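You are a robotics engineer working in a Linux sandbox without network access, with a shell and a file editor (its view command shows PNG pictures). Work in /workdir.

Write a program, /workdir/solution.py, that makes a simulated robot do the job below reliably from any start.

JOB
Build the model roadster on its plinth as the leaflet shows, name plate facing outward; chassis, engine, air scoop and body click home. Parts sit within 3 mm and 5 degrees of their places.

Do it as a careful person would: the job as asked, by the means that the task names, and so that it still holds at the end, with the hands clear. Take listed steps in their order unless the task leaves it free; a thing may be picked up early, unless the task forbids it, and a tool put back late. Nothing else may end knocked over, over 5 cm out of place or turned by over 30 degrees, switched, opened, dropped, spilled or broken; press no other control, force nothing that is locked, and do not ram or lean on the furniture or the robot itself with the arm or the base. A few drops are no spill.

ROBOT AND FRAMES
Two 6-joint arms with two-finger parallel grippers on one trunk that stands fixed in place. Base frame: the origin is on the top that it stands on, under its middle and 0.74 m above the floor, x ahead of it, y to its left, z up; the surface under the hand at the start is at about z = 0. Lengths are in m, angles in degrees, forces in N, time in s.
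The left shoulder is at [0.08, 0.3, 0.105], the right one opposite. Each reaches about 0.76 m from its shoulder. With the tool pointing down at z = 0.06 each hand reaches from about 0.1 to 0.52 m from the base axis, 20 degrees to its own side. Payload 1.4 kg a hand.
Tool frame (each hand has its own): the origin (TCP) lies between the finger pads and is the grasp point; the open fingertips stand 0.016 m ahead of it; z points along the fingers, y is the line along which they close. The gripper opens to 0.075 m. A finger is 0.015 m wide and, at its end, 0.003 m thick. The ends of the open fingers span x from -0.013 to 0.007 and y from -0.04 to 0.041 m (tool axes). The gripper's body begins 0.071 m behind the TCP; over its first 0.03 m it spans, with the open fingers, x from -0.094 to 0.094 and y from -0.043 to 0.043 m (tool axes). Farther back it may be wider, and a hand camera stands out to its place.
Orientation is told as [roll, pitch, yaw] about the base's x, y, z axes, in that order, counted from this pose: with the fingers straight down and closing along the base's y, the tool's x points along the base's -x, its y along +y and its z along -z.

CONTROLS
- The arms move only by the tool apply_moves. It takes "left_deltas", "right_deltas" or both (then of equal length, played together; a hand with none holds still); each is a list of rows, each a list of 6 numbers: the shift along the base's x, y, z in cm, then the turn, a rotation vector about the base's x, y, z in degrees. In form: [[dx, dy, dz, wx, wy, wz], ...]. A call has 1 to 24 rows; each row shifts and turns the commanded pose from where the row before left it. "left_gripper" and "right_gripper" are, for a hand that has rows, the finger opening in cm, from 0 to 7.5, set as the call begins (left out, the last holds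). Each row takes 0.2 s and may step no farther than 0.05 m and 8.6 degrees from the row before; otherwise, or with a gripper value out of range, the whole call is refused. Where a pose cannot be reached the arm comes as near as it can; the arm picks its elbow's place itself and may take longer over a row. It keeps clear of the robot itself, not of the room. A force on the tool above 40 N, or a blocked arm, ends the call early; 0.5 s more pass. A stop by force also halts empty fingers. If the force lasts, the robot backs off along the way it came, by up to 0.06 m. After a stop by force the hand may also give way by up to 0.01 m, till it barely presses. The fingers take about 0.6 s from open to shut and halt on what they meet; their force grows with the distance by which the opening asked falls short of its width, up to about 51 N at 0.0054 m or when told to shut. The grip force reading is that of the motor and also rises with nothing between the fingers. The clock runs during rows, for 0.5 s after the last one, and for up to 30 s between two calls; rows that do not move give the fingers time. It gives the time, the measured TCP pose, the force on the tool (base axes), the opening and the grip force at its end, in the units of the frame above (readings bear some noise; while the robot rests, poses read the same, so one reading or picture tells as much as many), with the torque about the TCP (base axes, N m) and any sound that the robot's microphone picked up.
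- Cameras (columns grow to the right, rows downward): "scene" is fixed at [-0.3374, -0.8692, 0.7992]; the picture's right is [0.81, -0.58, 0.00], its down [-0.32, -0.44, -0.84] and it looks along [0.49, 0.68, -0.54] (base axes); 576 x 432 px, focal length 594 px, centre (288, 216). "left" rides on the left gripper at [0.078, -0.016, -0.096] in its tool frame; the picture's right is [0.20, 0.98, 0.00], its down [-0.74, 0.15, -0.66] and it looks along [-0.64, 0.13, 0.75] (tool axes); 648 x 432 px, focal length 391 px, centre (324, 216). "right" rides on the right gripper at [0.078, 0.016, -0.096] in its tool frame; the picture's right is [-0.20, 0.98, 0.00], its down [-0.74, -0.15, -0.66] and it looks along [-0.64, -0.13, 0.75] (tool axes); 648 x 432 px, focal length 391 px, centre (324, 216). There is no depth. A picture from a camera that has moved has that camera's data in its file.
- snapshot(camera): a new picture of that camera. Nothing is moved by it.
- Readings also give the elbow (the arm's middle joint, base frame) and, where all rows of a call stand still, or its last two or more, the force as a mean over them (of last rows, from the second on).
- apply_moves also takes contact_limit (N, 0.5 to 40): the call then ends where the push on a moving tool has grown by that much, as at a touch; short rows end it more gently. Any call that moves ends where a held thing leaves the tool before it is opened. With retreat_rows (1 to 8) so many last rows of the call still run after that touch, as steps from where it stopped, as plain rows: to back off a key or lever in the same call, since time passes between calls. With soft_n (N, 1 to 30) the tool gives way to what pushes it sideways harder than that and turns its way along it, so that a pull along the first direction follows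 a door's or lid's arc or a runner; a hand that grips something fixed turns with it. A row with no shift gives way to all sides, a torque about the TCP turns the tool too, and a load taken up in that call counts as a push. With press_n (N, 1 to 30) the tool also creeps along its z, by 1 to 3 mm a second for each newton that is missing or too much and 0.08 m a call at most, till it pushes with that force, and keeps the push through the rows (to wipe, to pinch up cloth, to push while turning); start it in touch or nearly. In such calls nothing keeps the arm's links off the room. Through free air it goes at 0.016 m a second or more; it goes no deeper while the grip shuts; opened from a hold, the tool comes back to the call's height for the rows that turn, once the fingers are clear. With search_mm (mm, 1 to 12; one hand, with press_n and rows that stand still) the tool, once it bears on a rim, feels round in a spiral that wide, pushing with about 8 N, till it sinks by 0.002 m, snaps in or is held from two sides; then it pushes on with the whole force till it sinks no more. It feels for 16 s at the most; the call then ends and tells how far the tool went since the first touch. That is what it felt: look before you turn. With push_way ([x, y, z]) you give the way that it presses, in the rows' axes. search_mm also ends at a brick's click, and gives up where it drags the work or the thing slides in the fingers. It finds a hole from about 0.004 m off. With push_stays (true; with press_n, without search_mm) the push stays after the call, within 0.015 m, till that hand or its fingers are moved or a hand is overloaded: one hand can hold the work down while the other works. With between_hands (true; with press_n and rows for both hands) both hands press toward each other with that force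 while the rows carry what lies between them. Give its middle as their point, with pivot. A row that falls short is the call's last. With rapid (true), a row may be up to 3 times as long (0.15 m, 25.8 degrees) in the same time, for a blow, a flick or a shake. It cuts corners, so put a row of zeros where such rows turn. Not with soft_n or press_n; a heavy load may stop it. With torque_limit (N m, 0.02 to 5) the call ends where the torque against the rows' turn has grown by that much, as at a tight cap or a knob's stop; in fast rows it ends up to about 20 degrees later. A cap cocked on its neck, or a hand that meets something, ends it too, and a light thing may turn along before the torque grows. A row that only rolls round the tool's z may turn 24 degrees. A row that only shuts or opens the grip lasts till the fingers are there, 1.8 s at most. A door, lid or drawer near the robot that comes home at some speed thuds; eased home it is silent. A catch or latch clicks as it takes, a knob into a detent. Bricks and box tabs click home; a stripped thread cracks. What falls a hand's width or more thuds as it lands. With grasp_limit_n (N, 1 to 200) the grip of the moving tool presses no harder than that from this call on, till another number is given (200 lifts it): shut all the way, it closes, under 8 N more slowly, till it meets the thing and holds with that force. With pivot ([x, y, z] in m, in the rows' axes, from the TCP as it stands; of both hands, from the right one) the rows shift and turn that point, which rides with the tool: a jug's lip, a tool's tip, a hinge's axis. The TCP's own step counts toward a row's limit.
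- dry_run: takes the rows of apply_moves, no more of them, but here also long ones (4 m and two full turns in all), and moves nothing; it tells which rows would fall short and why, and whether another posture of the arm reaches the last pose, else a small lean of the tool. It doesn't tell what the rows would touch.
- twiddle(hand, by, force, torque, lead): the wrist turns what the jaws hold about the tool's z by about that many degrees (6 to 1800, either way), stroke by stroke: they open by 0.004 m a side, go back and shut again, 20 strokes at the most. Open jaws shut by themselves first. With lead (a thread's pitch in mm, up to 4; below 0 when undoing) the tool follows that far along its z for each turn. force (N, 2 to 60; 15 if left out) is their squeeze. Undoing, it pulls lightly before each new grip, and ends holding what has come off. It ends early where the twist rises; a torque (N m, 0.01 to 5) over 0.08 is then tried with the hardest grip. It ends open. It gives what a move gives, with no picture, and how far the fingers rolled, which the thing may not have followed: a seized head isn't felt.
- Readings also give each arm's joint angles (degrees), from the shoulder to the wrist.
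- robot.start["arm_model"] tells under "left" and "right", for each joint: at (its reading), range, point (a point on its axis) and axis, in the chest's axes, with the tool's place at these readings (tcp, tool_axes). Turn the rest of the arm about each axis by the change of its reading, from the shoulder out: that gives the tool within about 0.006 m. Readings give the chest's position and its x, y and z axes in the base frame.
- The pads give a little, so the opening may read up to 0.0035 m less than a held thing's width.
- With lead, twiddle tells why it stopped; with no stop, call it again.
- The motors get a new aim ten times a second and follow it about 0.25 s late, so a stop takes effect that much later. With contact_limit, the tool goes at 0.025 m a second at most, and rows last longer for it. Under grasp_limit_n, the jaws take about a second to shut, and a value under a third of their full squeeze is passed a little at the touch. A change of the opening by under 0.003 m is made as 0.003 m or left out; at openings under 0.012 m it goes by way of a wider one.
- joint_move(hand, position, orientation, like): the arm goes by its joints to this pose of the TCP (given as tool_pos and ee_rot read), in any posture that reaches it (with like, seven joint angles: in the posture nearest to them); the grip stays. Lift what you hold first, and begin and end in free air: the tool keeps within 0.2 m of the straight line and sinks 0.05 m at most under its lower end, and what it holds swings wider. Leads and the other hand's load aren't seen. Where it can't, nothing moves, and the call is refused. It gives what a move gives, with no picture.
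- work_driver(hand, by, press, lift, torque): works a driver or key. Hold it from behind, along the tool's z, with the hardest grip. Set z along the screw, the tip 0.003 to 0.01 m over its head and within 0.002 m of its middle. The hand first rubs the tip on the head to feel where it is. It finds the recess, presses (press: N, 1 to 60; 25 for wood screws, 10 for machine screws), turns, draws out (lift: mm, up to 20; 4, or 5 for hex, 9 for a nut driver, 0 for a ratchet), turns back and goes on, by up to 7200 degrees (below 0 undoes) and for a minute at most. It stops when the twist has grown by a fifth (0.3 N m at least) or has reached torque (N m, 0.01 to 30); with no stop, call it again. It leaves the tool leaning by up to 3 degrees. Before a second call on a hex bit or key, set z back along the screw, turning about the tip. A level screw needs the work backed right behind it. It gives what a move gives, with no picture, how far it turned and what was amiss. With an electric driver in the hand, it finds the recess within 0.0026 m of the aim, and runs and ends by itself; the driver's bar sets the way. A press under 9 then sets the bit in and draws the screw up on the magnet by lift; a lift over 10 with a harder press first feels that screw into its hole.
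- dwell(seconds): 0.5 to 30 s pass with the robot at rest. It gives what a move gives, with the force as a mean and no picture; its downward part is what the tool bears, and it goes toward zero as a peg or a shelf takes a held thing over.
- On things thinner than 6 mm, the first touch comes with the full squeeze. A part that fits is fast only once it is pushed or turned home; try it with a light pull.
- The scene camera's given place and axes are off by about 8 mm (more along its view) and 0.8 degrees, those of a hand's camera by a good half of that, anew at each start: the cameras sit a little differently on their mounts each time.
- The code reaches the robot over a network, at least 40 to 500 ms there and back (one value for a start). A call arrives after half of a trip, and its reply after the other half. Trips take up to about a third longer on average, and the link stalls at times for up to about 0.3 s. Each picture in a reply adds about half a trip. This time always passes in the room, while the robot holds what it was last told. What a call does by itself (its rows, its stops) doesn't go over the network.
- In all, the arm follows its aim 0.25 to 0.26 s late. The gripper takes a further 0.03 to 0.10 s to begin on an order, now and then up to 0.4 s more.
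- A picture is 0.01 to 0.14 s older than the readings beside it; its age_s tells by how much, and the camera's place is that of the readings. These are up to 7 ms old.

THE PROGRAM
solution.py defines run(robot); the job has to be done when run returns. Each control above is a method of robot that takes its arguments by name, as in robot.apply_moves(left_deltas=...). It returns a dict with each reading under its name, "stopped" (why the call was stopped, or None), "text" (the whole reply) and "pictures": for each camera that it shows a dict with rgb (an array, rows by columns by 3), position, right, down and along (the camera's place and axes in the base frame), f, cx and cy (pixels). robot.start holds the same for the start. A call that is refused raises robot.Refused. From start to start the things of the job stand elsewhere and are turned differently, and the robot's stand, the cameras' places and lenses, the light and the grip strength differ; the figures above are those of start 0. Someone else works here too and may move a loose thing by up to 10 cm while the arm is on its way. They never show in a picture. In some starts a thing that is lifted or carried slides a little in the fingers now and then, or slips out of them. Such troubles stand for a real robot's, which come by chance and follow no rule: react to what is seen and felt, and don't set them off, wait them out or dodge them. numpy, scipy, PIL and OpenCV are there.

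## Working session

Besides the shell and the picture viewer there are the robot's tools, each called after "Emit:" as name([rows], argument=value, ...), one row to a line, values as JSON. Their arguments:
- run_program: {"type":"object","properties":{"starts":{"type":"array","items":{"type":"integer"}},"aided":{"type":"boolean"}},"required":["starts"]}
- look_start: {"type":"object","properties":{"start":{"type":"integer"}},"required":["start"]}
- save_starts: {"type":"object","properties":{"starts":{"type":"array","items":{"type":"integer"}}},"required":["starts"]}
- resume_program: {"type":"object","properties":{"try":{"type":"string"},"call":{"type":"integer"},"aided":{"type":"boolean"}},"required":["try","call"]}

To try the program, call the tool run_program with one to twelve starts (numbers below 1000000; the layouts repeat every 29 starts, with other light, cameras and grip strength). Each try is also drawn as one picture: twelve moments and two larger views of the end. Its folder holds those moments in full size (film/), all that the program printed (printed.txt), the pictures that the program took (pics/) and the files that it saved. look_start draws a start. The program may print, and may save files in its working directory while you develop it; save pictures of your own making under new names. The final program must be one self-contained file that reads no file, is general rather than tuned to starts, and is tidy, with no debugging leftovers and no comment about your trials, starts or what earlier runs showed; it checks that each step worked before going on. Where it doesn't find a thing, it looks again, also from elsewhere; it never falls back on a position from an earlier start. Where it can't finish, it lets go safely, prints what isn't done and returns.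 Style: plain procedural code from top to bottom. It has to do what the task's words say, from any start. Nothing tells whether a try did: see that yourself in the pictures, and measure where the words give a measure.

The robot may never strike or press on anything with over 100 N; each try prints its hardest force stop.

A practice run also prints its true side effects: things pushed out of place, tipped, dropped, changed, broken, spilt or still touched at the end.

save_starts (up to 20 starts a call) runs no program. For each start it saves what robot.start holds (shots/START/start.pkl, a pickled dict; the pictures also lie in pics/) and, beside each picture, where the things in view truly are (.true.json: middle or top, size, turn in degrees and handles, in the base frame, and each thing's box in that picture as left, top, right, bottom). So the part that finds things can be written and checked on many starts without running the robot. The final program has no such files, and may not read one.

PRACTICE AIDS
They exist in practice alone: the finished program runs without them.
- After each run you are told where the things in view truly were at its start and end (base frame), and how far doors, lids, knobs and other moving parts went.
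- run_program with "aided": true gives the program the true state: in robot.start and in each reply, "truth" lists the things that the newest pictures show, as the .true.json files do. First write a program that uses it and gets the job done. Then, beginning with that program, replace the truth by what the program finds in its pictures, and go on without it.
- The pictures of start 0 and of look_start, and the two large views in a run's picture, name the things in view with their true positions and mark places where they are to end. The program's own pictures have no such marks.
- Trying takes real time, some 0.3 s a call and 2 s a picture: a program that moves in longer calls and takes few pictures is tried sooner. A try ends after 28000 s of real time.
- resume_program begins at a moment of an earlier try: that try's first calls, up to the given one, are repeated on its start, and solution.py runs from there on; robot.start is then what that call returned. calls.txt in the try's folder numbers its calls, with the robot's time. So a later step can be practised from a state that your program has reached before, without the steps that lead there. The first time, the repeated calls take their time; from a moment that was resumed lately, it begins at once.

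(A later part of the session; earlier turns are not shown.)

View /tmp/a.png

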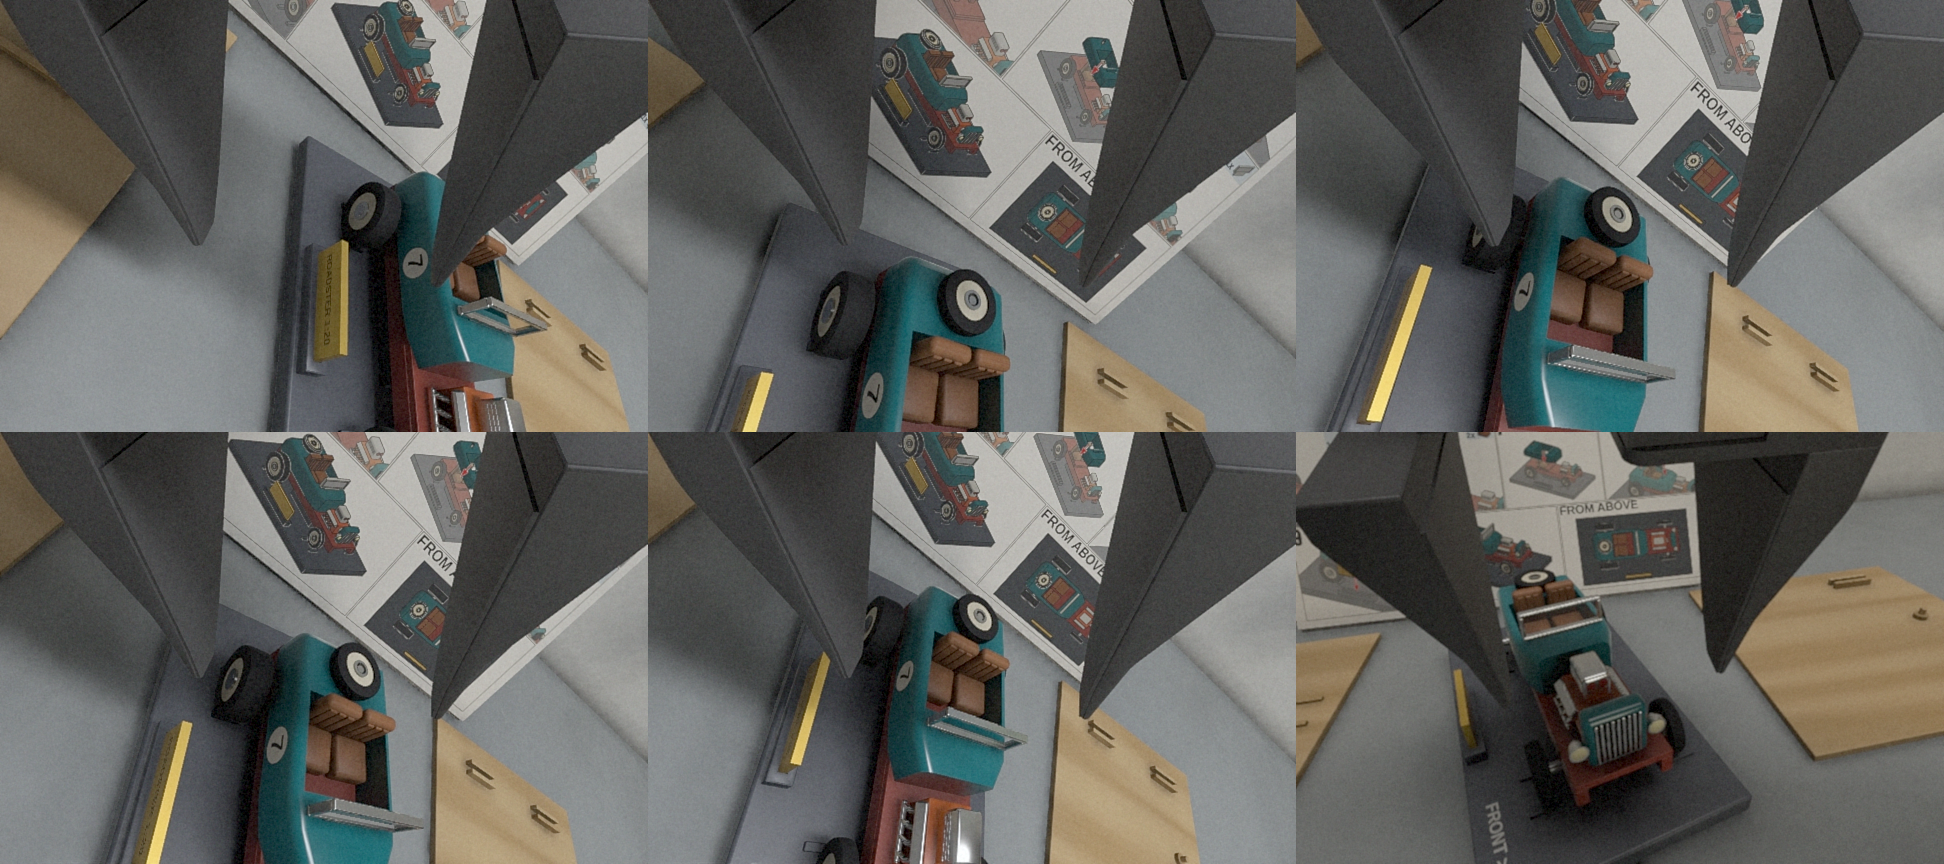

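View /tmp/b.png

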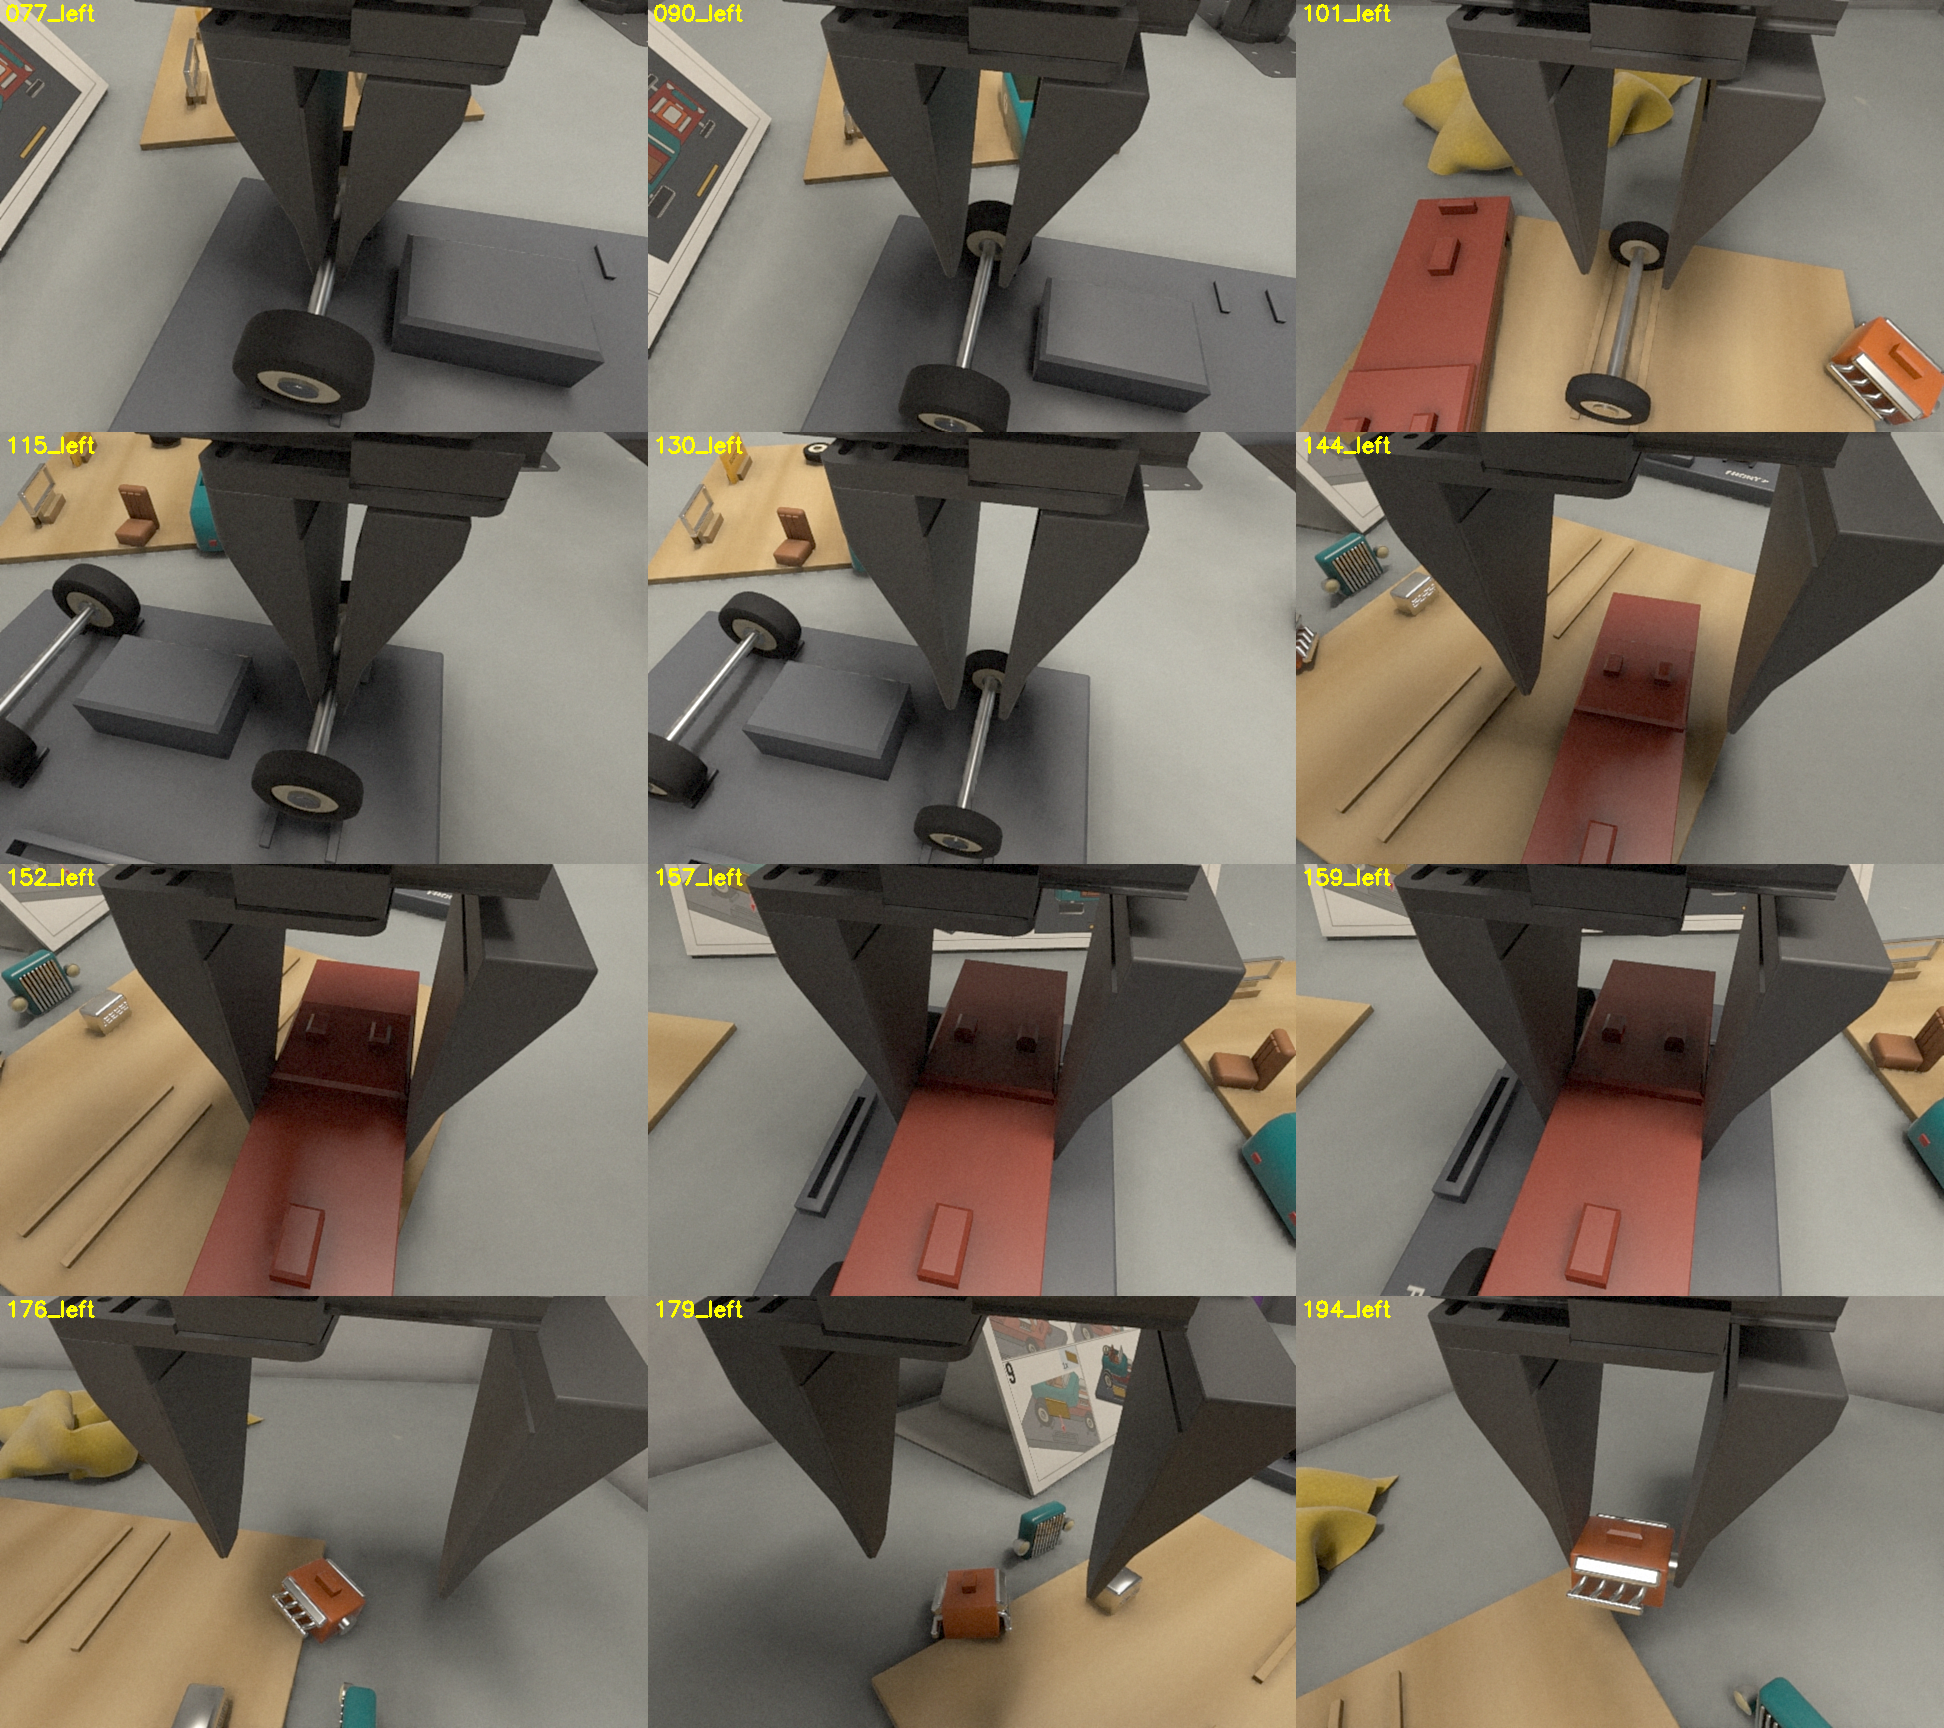

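```bash
cd /workdir; cat src/30_fit.py src/50_see.py; sed -n 1,120p src/10_geom.py
```

```text
# ---------------------------------------------------------------- fitting shapes to pictures

def lens(picture, points):
    """Columns, rows and depths of points."""
    points = np.asarray(points)
    R, eye = picture["pose"][:3, :3], picture["pose"][:3, 3]
    x, y, z = R.T.astype(points.dtype) @ points.reshape(-1, 3).T - (eye @ R).astype(points.dtype)[:, None]
    scale = float(picture["f"]) / np.maximum(z, 0.001)
    u, v = x * scale + float(picture["centre"][0]), y * scale + float(picture["centre"][1])
    return [a.reshape(points.shape[:-1]) for a in (u, v, z)]


def project(picture, points):
    """Pixels and depths of points."""
    u, v, depth = lens(picture, points)
    return np.stack([u, v], -1), depth


def sight(picture, pixels):
    """Directions of the rays through pixels."""
    flat = (np.asarray(pixels, float) - picture["centre"]) / picture["f"]
    return unit(np.concatenate([flat, np.ones_like(flat[..., :1])], -1) @ picture["pose"][:3, :3].T)


def pixel_of(picture, points):
    """Flat indices of the pixels of points, held within the picture."""
    u, v, _ = lens(picture, points)
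    rows, columns = picture["free"].shape
    return (v + 0.5).clip(0, rows - 1).astype(np.int32) * columns + (u + 0.5).clip(0, columns - 1).astype(np.int32)


def in_view(picture, points):
    """Which points fall inside the picture and beside the gripper."""
    return picture["free"].take(pixel_of(picture, points))


def unhidden(picture, points, things):
    seen = in_view(picture, points)
    for model, T in things:
        index = np.flatnonzero(seen)
        seen[index] = ~hidden_by(model, T, points[index], picture["pose"][:3, 3])
    return seen


def outline(picture, model, T, things, most=900):
    """Indices of the model's edge points that show in the picture."""
    to_eye = unit(carry(inv(T), picture["pose"][:3, 3]) - model["edge"])
    left, right = (to_eye * model["left"]).sum(1), (to_eye * model["right"]).sum(1)
    hollow = model["hole"][model["piece"]]
    shows = (left * right < 0) | model["crease"] & (hollow | (np.minimum(left, right) > 0.05))
    index = np.flatnonzero(shows & (np.abs((to_eye * model["way"]).sum(1)) < 0.97))
    index = index[in_view(picture, carry(T, model["edge"][index]))]
    index = index[np.linspace(0, len(index) - 1, min(most, len(index))).astype(int)]
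    return index[unhidden(picture, carry(T, model["edge"][index]), things)]


def edge_profile(picture, points, ways, reach):
    """Edge strength across each edge point, with the offsets in pixels and the directions across."""
    pixels, _ = project(picture, points)
    along = unit(project(picture, points + ways * MM)[0] - pixels)
    across = np.c_[-along[:, 1], along[:, 0]]
    offsets = np.arange(-reach - 1, reach + 1.1, 0.5, dtype=np.float32)
    grid = [np.float32(pixels[:, [k]]) + offsets * np.float32(across[:, [k]]) for k in (0, 1)]
    tone = sum(cv2.remap(picture["tone"], grid[0] + np.float32(s * along[:, [0]]), grid[1] + np.float32(s * along[:, [1]]),
                         cv2.INTER_LINEAR, borderMode=cv2.BORDER_REPLICATE).astype(np.float32) for s in (-0.8, 0.8))
    change = (tone[:, 2:] - tone[:, :-2]) / 512
    return np.sqrt(np.square(change) @ np.ones(3, np.float32)), offsets[1:-1], across, pixels


def match_edges(picture, points, ways, spread):
    """For each edge point the offset to the picture's edge nearby, and the weight of that match."""
    strength, offsets, across, pixels = edge_profile(picture, points, ways, int(2.5 * spread + 2))
    before, middle, after = strength[:, :-2], strength[:, 1:-1], strength[:, 2:]
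    peak = (middle >= before) & (middle > after)
    place = offsets[1:-1] + 0.25 * (before - after) / np.minimum(before + after - 2 * middle, -1e-6)
    clear = np.maximum(middle - 1, 0)
    likely = peak * clear / (clear + 4) * np.exp(-0.5 * (np.where(peak, place, 0) / spread) ** 2)
    likely = likely ** 2
    total = likely.sum(1)
    offset = (likely * np.where(peak, place, 0)).sum(1) / np.maximum(total, 1e-9)
    return offset, np.sqrt(likely.max(1)), across, pixels


def pixel_gain(picture, points, across):
    """Pixels moved across an edge for each metre that its point moves."""
    R = picture["pose"][:3, :3]
    local = (points - picture["pose"][:3, 3]) @ R
    gain = np.c_[across, -(across * local[:, :2]).sum(1) / local[:, 2]] * picture["f"] / local[:, [2]]
    return gain @ R.T


def belief(shift, angle):
    """Weights that hold a pose to within so many mm and degrees along and about the axes."""
    return np.diag(1 / np.r_[np.broadcast_to(shift, 3) * MM, np.broadcast_to(angle, 3) * DEG] ** 2)


def fit(group, T, pictures, others=(), weights=belief(20, 20), expected=None, spreads=(6, 3, 1.5, 1), most=900):
    """Lay a rigid group of (model, pose within the group) on the edges in the pictures.

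    Returns the pose, the share of its edges that were found, and how firmly they hold it.
    """
    expected = T if expected is None else expected
    found, firmness = 0.0, np.zeros((6, 6))
    for spread in spreads:
        things = [(model, T @ L) for model, L in group] + list(others)
        views = []
        for picture in pictures:
            picked = [(model, L, outline(picture, model, T @ L, things, most)) for model, L in group]
            points = np.vstack([carry(L, model["edge"][i]) for model, L, i in picked])
            ways = np.vstack([model["way"][i] @ L[:3, :3].T for model, L, i in picked])
            if len(points) > 5:
                views.append((picture, points, ways))
        if not views:
            return T, 0.0, firmness
        for _ in range(4):
            firmness, pull, matched = np.zeros((6, 6)), np.zeros(6), []
            for picture, local, ways in views:
                points = carry(T, local)
                offset, weight, across, _ = match_edges(picture, points, ways @ T[:3, :3].T, spread)
                gain = pixel_gain(picture, points, across)
                J = np.c_[gain, np.cross(points - T[:3, 3], gain)]
                matched.append(weight)
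                weight = weight / (4 + spread ** 2)
                firmness += J.T @ (J * weight[:, None])
                pull += J.T @ (weight * offset)
            step = np.linalg.solve(firmness + weights, 1.3 * pull + weights @ between(T, expected))
            T = nudged(T, step)
            found = np.concatenate(matched).mean()
            if np.abs(step[:3]).max() < 0.02 * MM * spread and np.abs(step[3:]).max() < 0.05 * DEG * spread:
                break
    return T, found, firmness


# ---------------------------------------------------------------- pictures and the arms' own errors

TONES = (np.sqrt(np.arange(256) / 255) * 255 * 256).astype(np.uint16)
EXPECTED_ERRORS = np.r_[[8 * MM] * 3, [0.7 * DEG] * 3, np.radians([1, 1, 1, 2.5, 2.5, 2.5]),
                        np.radians([0.01, 0.1, 0.1, 0.5, 0.5, 0.01]), [1.5 * MM] * 3, [0.4 * DEG] * 3]
WOBBLE = np.diag(np.repeat([0.5 * MM, 0.15 * DEG], 3) ** 2)


def snap(arm):
    shot = arm["robot"].snapshot(camera=arm["hand"])["pictures"][arm["hand"]]
    follow_motors(arm, camera_pose(shot) @ inv(arm["read_mount"]))
    picture = {"arm": arm, "angles": arm["angles"], "opening": arm["opening"], "rgb": shot["rgb"], "f": shot["f"],
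               "centre": np.array([shot["cx"], shot["cy"]]) - 0.5, "pose": tool_now(arm) @ arm["mount"],
               "tone": cv2.GaussianBlur(TONES[shot["rgb"]], (0, 0), 0.6)}
    picture["free"] = beside_gripper(picture)
    return picture


def fingers_at(tool, opening):
    return [(model, tool @ pose(p=(0, s * opening / 2, 0))) for s, model in FINGERS.items()]


def hand_of(arm):
    """Fingers and body of a gripper, as things that hide others."""
    return fingers_at(tool_now(arm), arm["opening"]) + [(PALM, tool_now(arm))]


def beside_gripper(picture):
    """Mask of the pixels that the camera's own gripper leaves free."""
    own = dict(picture, pose=picture["arm"]["mount"])
    mask = np.zeros(picture["rgb"].shape[:2], np.uint8)
    pieces = [carry(T, corners) for model, T in fingers_at(np.eye(4), picture["opening"]) for corners in model["solids"]]
    for corners in pieces + [block((-93, 12), both(46), (-85, -69)) * MM]:
        cv2.fillConvexPoly(mask, cv2.convexHull(np.rint(project(own, corners)[0]).astype(np.int32)), 1)
    mask[[0, -1]] = mask[:, [0, -1]] = 1
    return cv2.dilate(mask, np.ones((7, 7), np.uint8)) == 0


def find_mount(arm, pictures):
    """Find how the camera sits on its gripper from the outline of the fingers."""
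    free = np.zeros(pictures[0]["free"].shape, bool)
    free[3:300, 3:-3] = True
    tone = np.mean([picture["tone"] for picture in pictures], 0, dtype=np.float32)
    still = dict(pictures[0], pose=arm["read_mount"], free=free, tone=tone)
    fingers = fingers_at(np.eye(4), still["opening"])
    begins = [pose(p=arm["read_mount"][:3, :3] @ (x, y, z) * MM) for x in (-5, 0, 5) for y in (-5, 0, 5) for z in (-9, 0, 9)]
    fits = [fit(fingers, T, [still], (), belief(12, 0.5), np.eye(4), (8, 4, 2), 120) for T in begins]
    T = fit(fingers, max(fits, key=lambda f: f[1])[0], [still], (), belief(12, 0.5), np.eye(4), (1.5, 1, 1))[0]
    arm["mount"] = inv(T) @ arm["read_mount"]
    for picture in pictures:
        picture["free"] = beside_gripper(picture)
    place_cameras(pictures)


def place_cameras(pictures):
    """Work out anew, from what is now known of the arms, where these pictures were taken from."""
    for picture in pictures:
        picture["pose"] = tool_at(picture["arm"], picture["angles"]) @ picture["arm"]["mount"]


def error_effects(arm, angles, point):
    """How each of the arm's errors moves and turns a thing at this point that the camera sees."""
    frames = true_links(arm, angles)

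    def turning(axes, origins):
        return np.c_[np.cross(axes, point - origins), axes]

    def sliding(axes):
        return np.c_[axes, 0 * axes]

    joints, tool_axes = turning(joint_axes(frames), frames[:6, :3, 3]), frames[6, :3, :3].T
    sag = joints * gravity_torques(links(arm["side"], angles))[:, None]
    return np.vstack([sliding(np.eye(3)), turning(np.eye(3), shoulder(arm["side"])), joints, sag,
                      sliding(tool_axes), turning(tool_axes, frames[6, :3, 3])]).T


def sighting(picture, mark, T, firmness):
    """Record that a picture shows a landmark at pose T."""
    return {"arm": picture["arm"], "angles": picture["angles"], "mark": mark, "local": inv(picture["pose"]) @ T,
            "weights": firmness @ np.linalg.inv(np.eye(6) + WOBBLE @ firmness)}


def calibrate(arms, sightings):
    """Adjust the arms' errors and the poses of the landmarks, which lie flat on the table, until all sightings agree."""
    marks = list({id(s["mark"]): s["mark"] for s in sightings}.values())
    first = {id(arm): 24 * k for k, arm in enumerate(arms)} | {id(mark): 48 + 6 * k for k, mark in enumerate(marks)}
    flat = belief((500, 500, 0.1), (0.03, 0.03, 90))
    for patience in (512, 64, 8, 1, 1, 1):
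        H = block_diag(*[np.diag(EXPECTED_ERRORS ** -2)] * 2, *[flat] * len(marks))
        pull = H @ np.concatenate([USUAL_ERRORS - arm["errors"] for arm in arms]
                                  + [between(m["pose"], levelled(m["pose"])) for m in marks])
        for s in sightings:
            arm, mark = s["arm"], s["mark"]
            miss = between(tool_at(arm, s["angles"]) @ arm["mount"] @ s["local"], mark["pose"])
            weights = s["weights"] / (1 + miss @ s["weights"] @ miss / (15 * patience))
            J = np.c_[error_effects(arm, s["angles"], mark["pose"][:3, 3]), -np.eye(6)]
            index = np.r_[first[id(arm)] + np.arange(24), first[id(mark)] + np.arange(6)]
            H[np.ix_(index, index)] += J.T @ weights @ J
            pull[index] += J.T @ weights @ miss
        step = np.linalg.solve(H, pull)
        for arm in arms:
            arm["errors"] = arm["errors"] + step[first[id(arm)]:][:24]
        for mark in marks:
            mark["pose"] = nudged(mark["pose"], step[first[id(mark)]:][:6])


def levelled(T):
    return pose(spin(2, heading(T)), T[:3, 3] * (1, 1, 0))
"""Builds the model roadster on its plinth.

Both hands first look over the table, which shows where everything lies and how far the arms stand off their readings.
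Then, step by step as the leaflet has it, a part is looked at from near by, taken (by way of a lay-by if it needs another
grasp), lined up by the hands' cameras and felt into its socket. A step counts once its click is heard or the part is seen
in its place; otherwise it is done again. Poses are 4 x 4 matrices in the base frame, in metres and radians.
"""
import cv2
import numpy as np
from scipy.linalg import block_diag
from scipy.sparse.csgraph import dijkstra
from scipy.spatial import ConvexHull
from scipy.spatial.distance import cdist
from scipy.spatial.transform import Rotation

MM = 0.001
DEG = np.pi / 180
UP = np.array([0.0, 0.0, 1.0])

# Paints against the table's grey, in logarithms: a run of (red/green, green/blue), its spread, a range of lightness.
PAINTS = {"table": ([(0, 0)], 0.015, (-0.9, 0.4)),
          "wood": ([(0.2, 0.28), (0.26, 0.44)], 0.025, (-0.6, 0.35)),
          "slate": ([(-0.01, -0.07), (-0.012, -0.095)], 0.015, (-1.4, -0.05)),
          "paper": ([(0.048, 0.032)], 0.015, (0, 0.6)),
          "red": ([(0.35, 0.02), (0.75, 0.13), (0.95, 0.27)], 0.05, (-1.8, -0.35)),
          "orange": ([(0.4, 0.15), (0.68, 0.45), (0.85, 0.95)], 0.06, (-1.2, 0.1)),
          "brown": ([(0.33, 0.2), (0.47, 0.42), (0.56, 0.7)], 0.045, (-1.7, -0.35)),
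          "gold": ([(0.3, 0.7), (0.42, 1.1), (0.45, 1.5)], 0.06, (-0.8, 0.5)),
          "teal": ([(-0.15, 0), (-0.6, -0.03), (-1.5, -0.08)], 0.06, (-1.4, 0)),
          "black": ([(0.02, 0), (0.15, 0.12)], 0.05, (-2.7, -1.15)),
          "cream": ([(0.06, 0.09), (0.08, 0.14), (0.16, 0.24)], 0.025, (-0.7, 0.8)),
          "chrome": ([(0.02, 0.015), (0.12, 0.13)], 0.03, (-0.9, 0.9)),
          "grille": ([(0.02, 0), (0.2, 0.3)], 0.07, (-2.2, -0.2)),
          "any": ([(0, 0)], 9, (-3, 1))}


# ---------------------------------------------------------------- poses

def unit(v):
    v = np.asarray(v, float)
    return v / np.maximum(np.linalg.norm(v, axis=-1, keepdims=True), 1e-12)


def turn(vector):
    """Rotation matrix of a rotation vector."""
    return cv2.Rodrigues(np.asarray(vector, float))[0]


def turn_of(R):
    """Rotation vector of a rotation matrix."""
    return cv2.Rodrigues(np.ascontiguousarray(R))[0].ravel()


def spin(axis, angles):
    """Rotation matrices about a coordinate axis."""
    i, j = (axis + 1) % 3, (axis + 2) % 3
    R = np.zeros(np.shape(angles) + (3, 3))
    R[..., axis, axis] = 1
    R[..., i, i] = R[..., j, j] = np.cos(angles)
    R[..., j, i] = np.sin(angles)
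    R[..., i, j] = -R[..., j, i]
    return R


def pose(R=np.eye(3), p=(0, 0, 0)):
    T = np.zeros(np.broadcast_shapes(np.shape(R)[:-2], np.shape(p)[:-1]) + (4, 4))
    T[..., :3, :3], T[..., :3, 3], T[..., 3, 3] = R, p, 1
    return T


def inv(T):
    return np.linalg.inv(T)


def carry(T, points):
    return np.asarray(points) @ T[:3, :3].T + T[:3, 3]


def carry_each(poses, points):
    """Points carried by each of many poses."""
    moved = np.asarray(points) @ poses[..., :3, :3].swapaxes(-1, -2)
    return moved + (poses[..., :3, 3] if np.ndim(points) == 1 else poses[..., None, :3, 3])


def shifted(T, by):
    return pose(T[..., :3, :3], T[..., :3, 3] + by)


def nudged(T, step):
    """T shifted by step[:3] and turned about its own origin by step[3:], both in the outer frame's axes."""
    return pose(turn(step[3:]) @ T[:3, :3], T[:3, 3] + step[:3])


def between(A, B):
    """The step that nudges A into B."""
    return np.r_[B[:3, 3] - A[:3, 3], turn_of(B[:3, :3] @ A[:3, :3].T)]


def apart(A, B):
    """Distance and angle between two poses."""
    step = between(A, B)
    return np.linalg.norm(step[:3]), np.linalg.norm(step[3:])


def heading(T):
    return np.arctan2(T[1, 0], T[0, 0])


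# ---------------------------------------------------------------- shapes (sizes in mm)

def block(x, y, z, chamfer=0.0):
    """Corners of a box, its top edges chamfered."""
    c = chamfer
    corners = [(a, b, h) for a in x for b in y for h in (z[0], z[1] - c)]
    if c:
        corners += [(a, b, z[1]) for a in (x[0] + c, x[1] - c) for b in (y[0] + c, y[1] - c)]
    return np.array(corners, float)


def rounded(corners, radius):
```

```bash
cd /workdir; cat runs/037_start131/pics/130_left.json; echo; sed -n 1,12p runs/037_start131/calls.txt | cut -c1-250; sed -n 112,132p runs/037_start131/calls.txt | cut -c1-200; ls shots | tr '\n' ' '
```

```text
{"position": [0.2615, 0.1494, 0.1732], "right": [0.9975, -0.07, -0.0012], "down": [-0.0512, -0.7425, 0.668], "along": [-0.0476, -0.6662, -0.7442], "f": 390.9, "cx": 324.0, "cy": 216.0, "age_s": 0.042}
1 2.9 s apply_moves
2 5.6 s apply_moves
3 9.7 s apply_moves
4 9.9 s snapshot
5 12.4 s apply_moves
6 12.6 s snapshot
7 15.2 s apply_moves
8 15.4 s snapshot
9 17.7 s apply_moves
10 17.9 s snapshot
11 20.0 s apply_moves
12 20.2 s snapshot
112 222.6 s dry_run
113 228.1 s apply_moves
114 229.4 s apply_moves
115 229.6 s snapshot
116 233.4 s apply_moves
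117 233.6 s snapshot
118 243.8 s apply_moves
119 245.5 s apply_moves
120 245.7 s snapshot
121 247.5 s apply_moves
122 249.0 s apply_moves
123 250.9 s apply_moves
124 252.7 s apply_moves
125 254.6 s apply_moves
126 255.9 s apply_moves
127 256.2 s snapshot
128 261.5 s apply_moves
129 262.4 s apply_moves
130 263.4 s apply_moves
131 263.6 s snapshot
132 265.7 s apply_moves
0 1 10 101 102 104 105 11 112 116 117 118 119 12 121 122 123 124 125 126 127 128 129 13 130 133 134 138 14 140 141 145 15 150 16 163 167 17 170 18 19 2 20 21 22 23 24 25 26 27 28 29 3 30 31 34 35 36 37 4 40 42 43 44 45 47 48 49 5 51 52 53 55 56 57 6 65 7 8 80 87 88 89 9 91 93 95 99 
```

Emit:
save_starts(starts=[120,131,132,135,136,137,139,142,143,144,146,147])

```text
shots/120: start.pkl, pics/000_scene.true.json, pics/000_right.true.json, pics/000_left.true.json
shots/131: start.pkl, pics/000_scene.true.json, pics/000_right.true.json, pics/000_left.true.json
shots/132: start.pkl, pics/000_scene.true.json, pics/000_right.true.json, pics/000_left.true.json
shots/135: start.pkl, pics/000_scene.true.json, pics/000_right.true.json, pics/000_left.true.json
shots/136: start.pkl, pics/000_scene.true.json, pics/000_right.true.json, pics/000_left.true.json
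shots/137: start.pkl, pics/000_scene.true.json, pics/000_right.true.json, pics/000_left.true.json
shots/139: start.pkl, pics/000_scene.true.json, pics/000_right.true.json, pics/000_left.true.json
shots/142: start.pkl, pics/000_scene.true.json, pics/000_right.true.json, pics/000_left.true.json
shots/143: start.pkl, pics/000_scene.true.json, pics/000_right.true.json, pics/000_left.true.json
shots/144: start.pkl, pics/000_scene.true.json, pics/000_right.true.json, pics/000_left.true.json
shots/146: start.pkl, pics/000_scene.true.json, pics/000_right.true.json, pics/000_left.true.json
shots/147: start.pkl, pics/000_scene.true.json, pics/000_right.true.json, pics/000_left.true.json
```

```bash
cd /workdir; sed -n 120,235p src/10_geom.py | grep -n "^def " ; grep -n "^def " src/55_colour.py src/60_find.py src/40_arm.py; sed -n '/^def find_floors/,/^def find_leaflet/p' src/60_find.py; sed -n '/^def place_for/,/^def [a-z_]*(/p' src/60_find.py; sed -n '/^def like/,/^def gap_between/p;/^def gap_between/,+8p' src/*.py
```

```text
1:def rounded(corners, radius):
7:def cushion(x, y, z, radius):
12:def lathe(profile, axis, at=(0, 0, 0), sides=16):
20:def both(half):
24:def around(middle, half):
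28:def facets(points):
39:def depth_in(model, points):
44:def build(pieces, spacing=1.0):
95:def hidden_by(model, T, points, eye):
src/55_colour.py:10:def paint_tables():
src/55_colour.py:29:def hues(rgb):
src/55_colour.py:34:def find_grey(arm, pictures):
src/55_colour.py:43:def colour_codes(picture):
src/55_colour.py:52:def fill(image, picture, corners, value):
src/55_colour.py:64:def backdrop(picture, things):
src/55_colour.py:86:def evidence(view, points, paints):
src/55_colour.py:94:def paints_facing(paints, normals):
src/55_colour.py:99:def colour_scores(model, poses, views, count=120):
src/55_colour.py:115:def edge_map(picture, blur):
src/55_colour.py:126:def edge_scores(model, poses, views, blur):
src/60_find.py:9:def new_thing(kind, T):
src/60_find.py:13:def bodies(things, but=()):
src/60_find.py:17:def relief(things, all_of_them=False):
src/60_find.py:28:def height_at(heights, points):
src/60_find.py:33:def lowered(model, poses, heights):
src/60_find.py:41:def likely_places(model, views, heights, count, strict=False):
src/60_find.py:54:def best_views(views, model, point, count):
src/60_find.py:62:def climb(model, poses, views, heights, steps, keep, tilt=1.0, count=120, by_edges=False):
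src/60_find.py:81:def like(model, T, near):
src/60_find.py:91:def gap_between(model, A, B):
src/60_find.py:96:def lettering(view, T):
src/60_find.py:106:def red_dots(view, T):
src/60_find.py:117:def merit(model, T, views, others):
src/60_find.py:139:def nearby(things, point, reach):
src/60_find.py:143:def spreads_for(model):
src/60_find.py:147:def scenery(things, point, reach):
src/60_find.py:153:def laid_flat(model, T, scene):
src/60_find.py:165:def inside(things, point):
src/60_find.py:171:def judged(model, poses, views, scene, count, weights=None):
src/60_find.py:187:def place_for(things, step):
src/60_find.py:193:def poses_of(kind, steps, things):
src/60_find.py:198:def guesses(kind, point, views, things, scene, count, by_edges):
src/60_find.py:217:def propped(model, poses, views, scene):
src/60_find.py:223:def mistakable(model, T):
src/60_find.py:230:def spot_part(kind, pictures, things, last_seen, in_vain):
src/60_find.py:253:def slab_of(kind):
src/60_find.py:261:def find_floors(arms, pictures, chassis_side):
src/60_find.py:285:def sight_floors(floors, pictures, views, spreads):
src/60_find.py:301:def face_floor(floor, pictures, count):
src/60_find.py:319:def find_leaflet(pictures, floors):
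src/40_arm.py:15:def shoulder(side):
src/40_arm.py:19:def links(side, angles):
src/40_arm.py:32:def joint_axes(frames):
src/40_arm.py:36:def gravity_torques(frames):
src/40_arm.py:44:def solve(side, T):
src/40_arm.py:62:def leeway(angles):
src/40_arm.py:67:def offsets(arm, angles):
src/40_arm.py:72:def mountings(arm):
src/40_arm.py:78:def true_links(arm, angles):
src/40_arm.py:85:def tool_at(arm, angles):
src/40_arm.py:90:def angles_for(arm, T):
src/40_arm.py:97:def arm_balls(arm, angles):
src/40_arm.py:109:def finger_skin():
src/40_arm.py:123:def finger_points(opening):
src/40_arm.py:129:def off_line(points, a, b):
src/40_arm.py:136:def whole_arm(arm, angles, opening):
src/40_arm.py:143:def own_room(arm, angles, opening):
src/40_arm.py:155:def jacobian(arm, angles, point):
def find_floors(arms, pictures, chassis_side):
    """Find the boards and the plinth, and from them the arms' errors. Gives none unless all three show clearly."""
    flat = relief([])
    for arm in arms:
        arm["errors"] = USUAL_ERRORS
    place_cameras(pictures)
    views, floors = [backdrop(picture, []) for picture in pictures], []
    for kind, side, turns in zip(FLOORS, (chassis_side, -chassis_side, 0), ([-90], [-90], range(0, 180, 15))):
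        slab = slab_of(kind)
        poses = [pose(spin(2, a * DEG), p) for p in likely_places(slab, views, flat, 4) if p[1] * side >= 0 for a in turns]
        if not poses:
            return []
        T = climb(slab, np.array(poses), views, flat, np.geomspace(0.03, 0.003, 10), 3, 0, 300)[0]
        floors.append(dict(new_thing(kind, T), model=slab))
    for spreads, rough in (((6, 3, 1.5), True), ((6, 3, 1.5, 1), False), ((2, 1, 1), False)):
        calibrate(arms, sight_floors(floors, pictures, views if rough else None, spreads))
        place_cameras(pictures)
    shares = [face_floor(floor, pictures, count) for floor, count in zip(floors, (2, 4, 2))]
    calibrate(arms, sight_floors(floors, pictures, None, (1.5, 1)))
    place_cameras(pictures)
    note("floors", np.round(shares, 2).tolist())
    return floors if min(shares) > 0.42 else []


def sight_floors(floors, pictures, views, spreads):
    """Sightings of the floors in the pictures, by their edges; with views, first roughly by their colours."""
    sightings, flat = [], relief([])
    for k, picture in enumerate(pictures):
        for floor in floors:
            model, T = floor["model"], floor["pose"]
            if in_view(picture, carry(T, model["spot"][:200])).mean() < 0.12:
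                continue
            if views:
                T = climb(model, np.array([T] * 3), [views[k]], flat, np.geomspace(0.012, 0.001, 14), 2, 0, 800)[0]
            T, found, firmness = fit([(model, np.eye(4))], T, [picture], (), belief(8, 2), None, spreads, 400)
            if found > 0.45:
                sightings.append(sighting(picture, floor, T, firmness))
    return sightings


def face_floor(floor, pictures, count):
    """Tell from its fittings which way round a board or the plinth lies. Gives the share of them that was found."""
    model, middle = KIT[floor["kind"]], floor["model"]["middle"]

    def fittings_found(T):
        found = []
        for picture in pictures:
            index = outline(picture, model, T, [(model, T)])
            index = index[model["piece"][index] > 0]
            if len(index):
                found += list(match_edges(picture, carry(T, model["edge"][index]), model["way"][index] @ T[:3, :3].T, 1.5)[1])
        return np.mean(found or 0)

    turns = spin(2, np.arange(count) * 2 * np.pi / count)
    floor.update(model=model, pose=max(floor["pose"] @ pose(turns, middle - turns @ middle), key=fittings_found))
    return fittings_found(floor["pose"])


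def find_leaflet(pictures, floors):
def place_for(things, step):
    """Where a step's part belongs, going by where its floor lies."""
    *place, degrees = step[2]
    return things[FLOORS.index(step[1])]["pose"] @ pose(spin(2, degrees * DEG), np.multiply(place, MM))


def poses_of(kind, steps, things):
def likely_places(model, views, heights, count, strict=False):
    """Places on the table where the views agree on the model's main paint. Unless strict, it may be hidden in some."""
    paint = np.bincount(model["paint"][model["paint"] != ANY]).argmax()
    size = np.ptp(model["corners"], axis=0)
    points = np.float32(np.dstack([FIELD, height_at(heights, FIELD) + min(size[2] / 2, 0.012)]))
    gains, telling = zip(*[evidence(view, points, paint) for view in views])
    heat = (np.sum(np.maximum(gains, -1 if strict else -0.2), 0) / (np.sum(telling, 0) + 1)).astype(np.float32)
    heat, blur = (cv2.GaussianBlur(heat, (0, 0), 1) if strict else heat).clip(0), np.median(size) / 0.012
    heat = cv2.GaussianBlur(heat, (0, 0), blur) - 0.7 * cv2.GaussianBlur(heat, (0, 0), 2 * model["radius"] / 0.006)
    peaks = np.argwhere((heat == cv2.dilate(heat, np.ones((9, 9)))) & (heat > max(0.3 * heat.max(), 0.005)))
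    return [np.float64(points[i, j]) for i, j in sorted(peaks, key=lambda at: -heat[at[0], at[1]])[:count]]


def best_views(views, model, point, count):
    """The views that show most of what lies at this point, and largest."""
    cloud = point + np.vstack([np.zeros(3), np.eye(3), -np.eye(3)]) * model["radius"] * (0.7, 0.7, 0.2)
    worth = [view["telling"].take(pixel_of(view, cloud)).mean() ** 2 / np.linalg.norm(view["pose"][:3, 3] - point)
             for view in views]
    return [views[k] for k in np.argsort(worth)[::-1][:count] if worth[k] > 0.3]


def climb(model, poses, views, heights, steps, keep, tilt=1.0, count=120, by_edges=False):
    """Shift and turn poses at random towards better scores, resting on the heights if any. Returns those kept, best first."""
    sitting = lowered(model, poses, relief([]))[1]
    scale = np.r_[1, 1, 0.6, np.array([0.6 * tilt, 0.6 * tilt, 0.8]) / model["radius"]]
    for step in steps:
        moves = CHANCE.normal(size=(len(poses), 9, 6)) * step * scale
        moves[:, 0], moves[:, :3 if heights is None else 6, 3:5] = 0, 0
        R = Rotation.from_rotvec(moves[..., 3:].reshape(-1, 3)).as_matrix().reshape(-1, 9, 3, 3) @ poses[:, None, :3, :3]
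        tried = pose(R, carry_each(poses, model["middle"])[:, None] + moves[..., :3] - R @ model["middle"])
        tried, raised = (tried, sitting[:, None]) if heights is None else lowered(model, tried, heights)
        total, shown = (score.reshape(-1, 9) for score in colour_scores(model, tried.reshape(-1, 4, 4), views, count))
        scores = total - 0.15 * shown * ((raised - sitting[:, None]) / MM).clip(0)
        if by_edges and step < 6 * MM:
            scores += 1.5 * edge_scores(model, tried.reshape(-1, 4, 4), views, 5 if step > 2 * MM else 2.5).reshape(-1, 9)
        order = np.argsort(-scores.max(1))[: max(keep, int(0.7 * len(poses)))]
        poses, sitting = tried[order, scores.argmax(1)[order]], sitting[order]
    return poses


def like(model, T, near):
    """The pose that looks the same as T and is turned least from near."""
    options = T @ model["alike"]
    T = options[np.einsum("kij,ij->k", options[:, :3, :3], near[:3, :3]).argmax()]
    if model["round"] is not None:
        about = turn_of(T[:3, :3].T @ near[:3, :3])[model["round"]]
        T = T @ pose(spin(model["round"], about))
    return T


def gap_between(model, A, B):
def gap_between(model, A, B):
    """Distance between the middles and angle between two poses of a model, its likenesses aside."""
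    return apart(like(model, A, B) @ pose(p=model["middle"]), B @ pose(p=model["middle"]))


def lettering(view, T):
    """From -1 to 1, whether the view shows the dark line of letters where the name plate at this pose has it."""
    points = carry(T, np.array([[(x, -2, z) for x in np.arange(-21, 21, 0.5)] for z in (17, 12.3, 21.7)]) * MM)
    facing, seen = unit(T[:3, 3] - view["pose"][:3, 3]) @ T[:3, 1], in_view(view, points).all(0)
```

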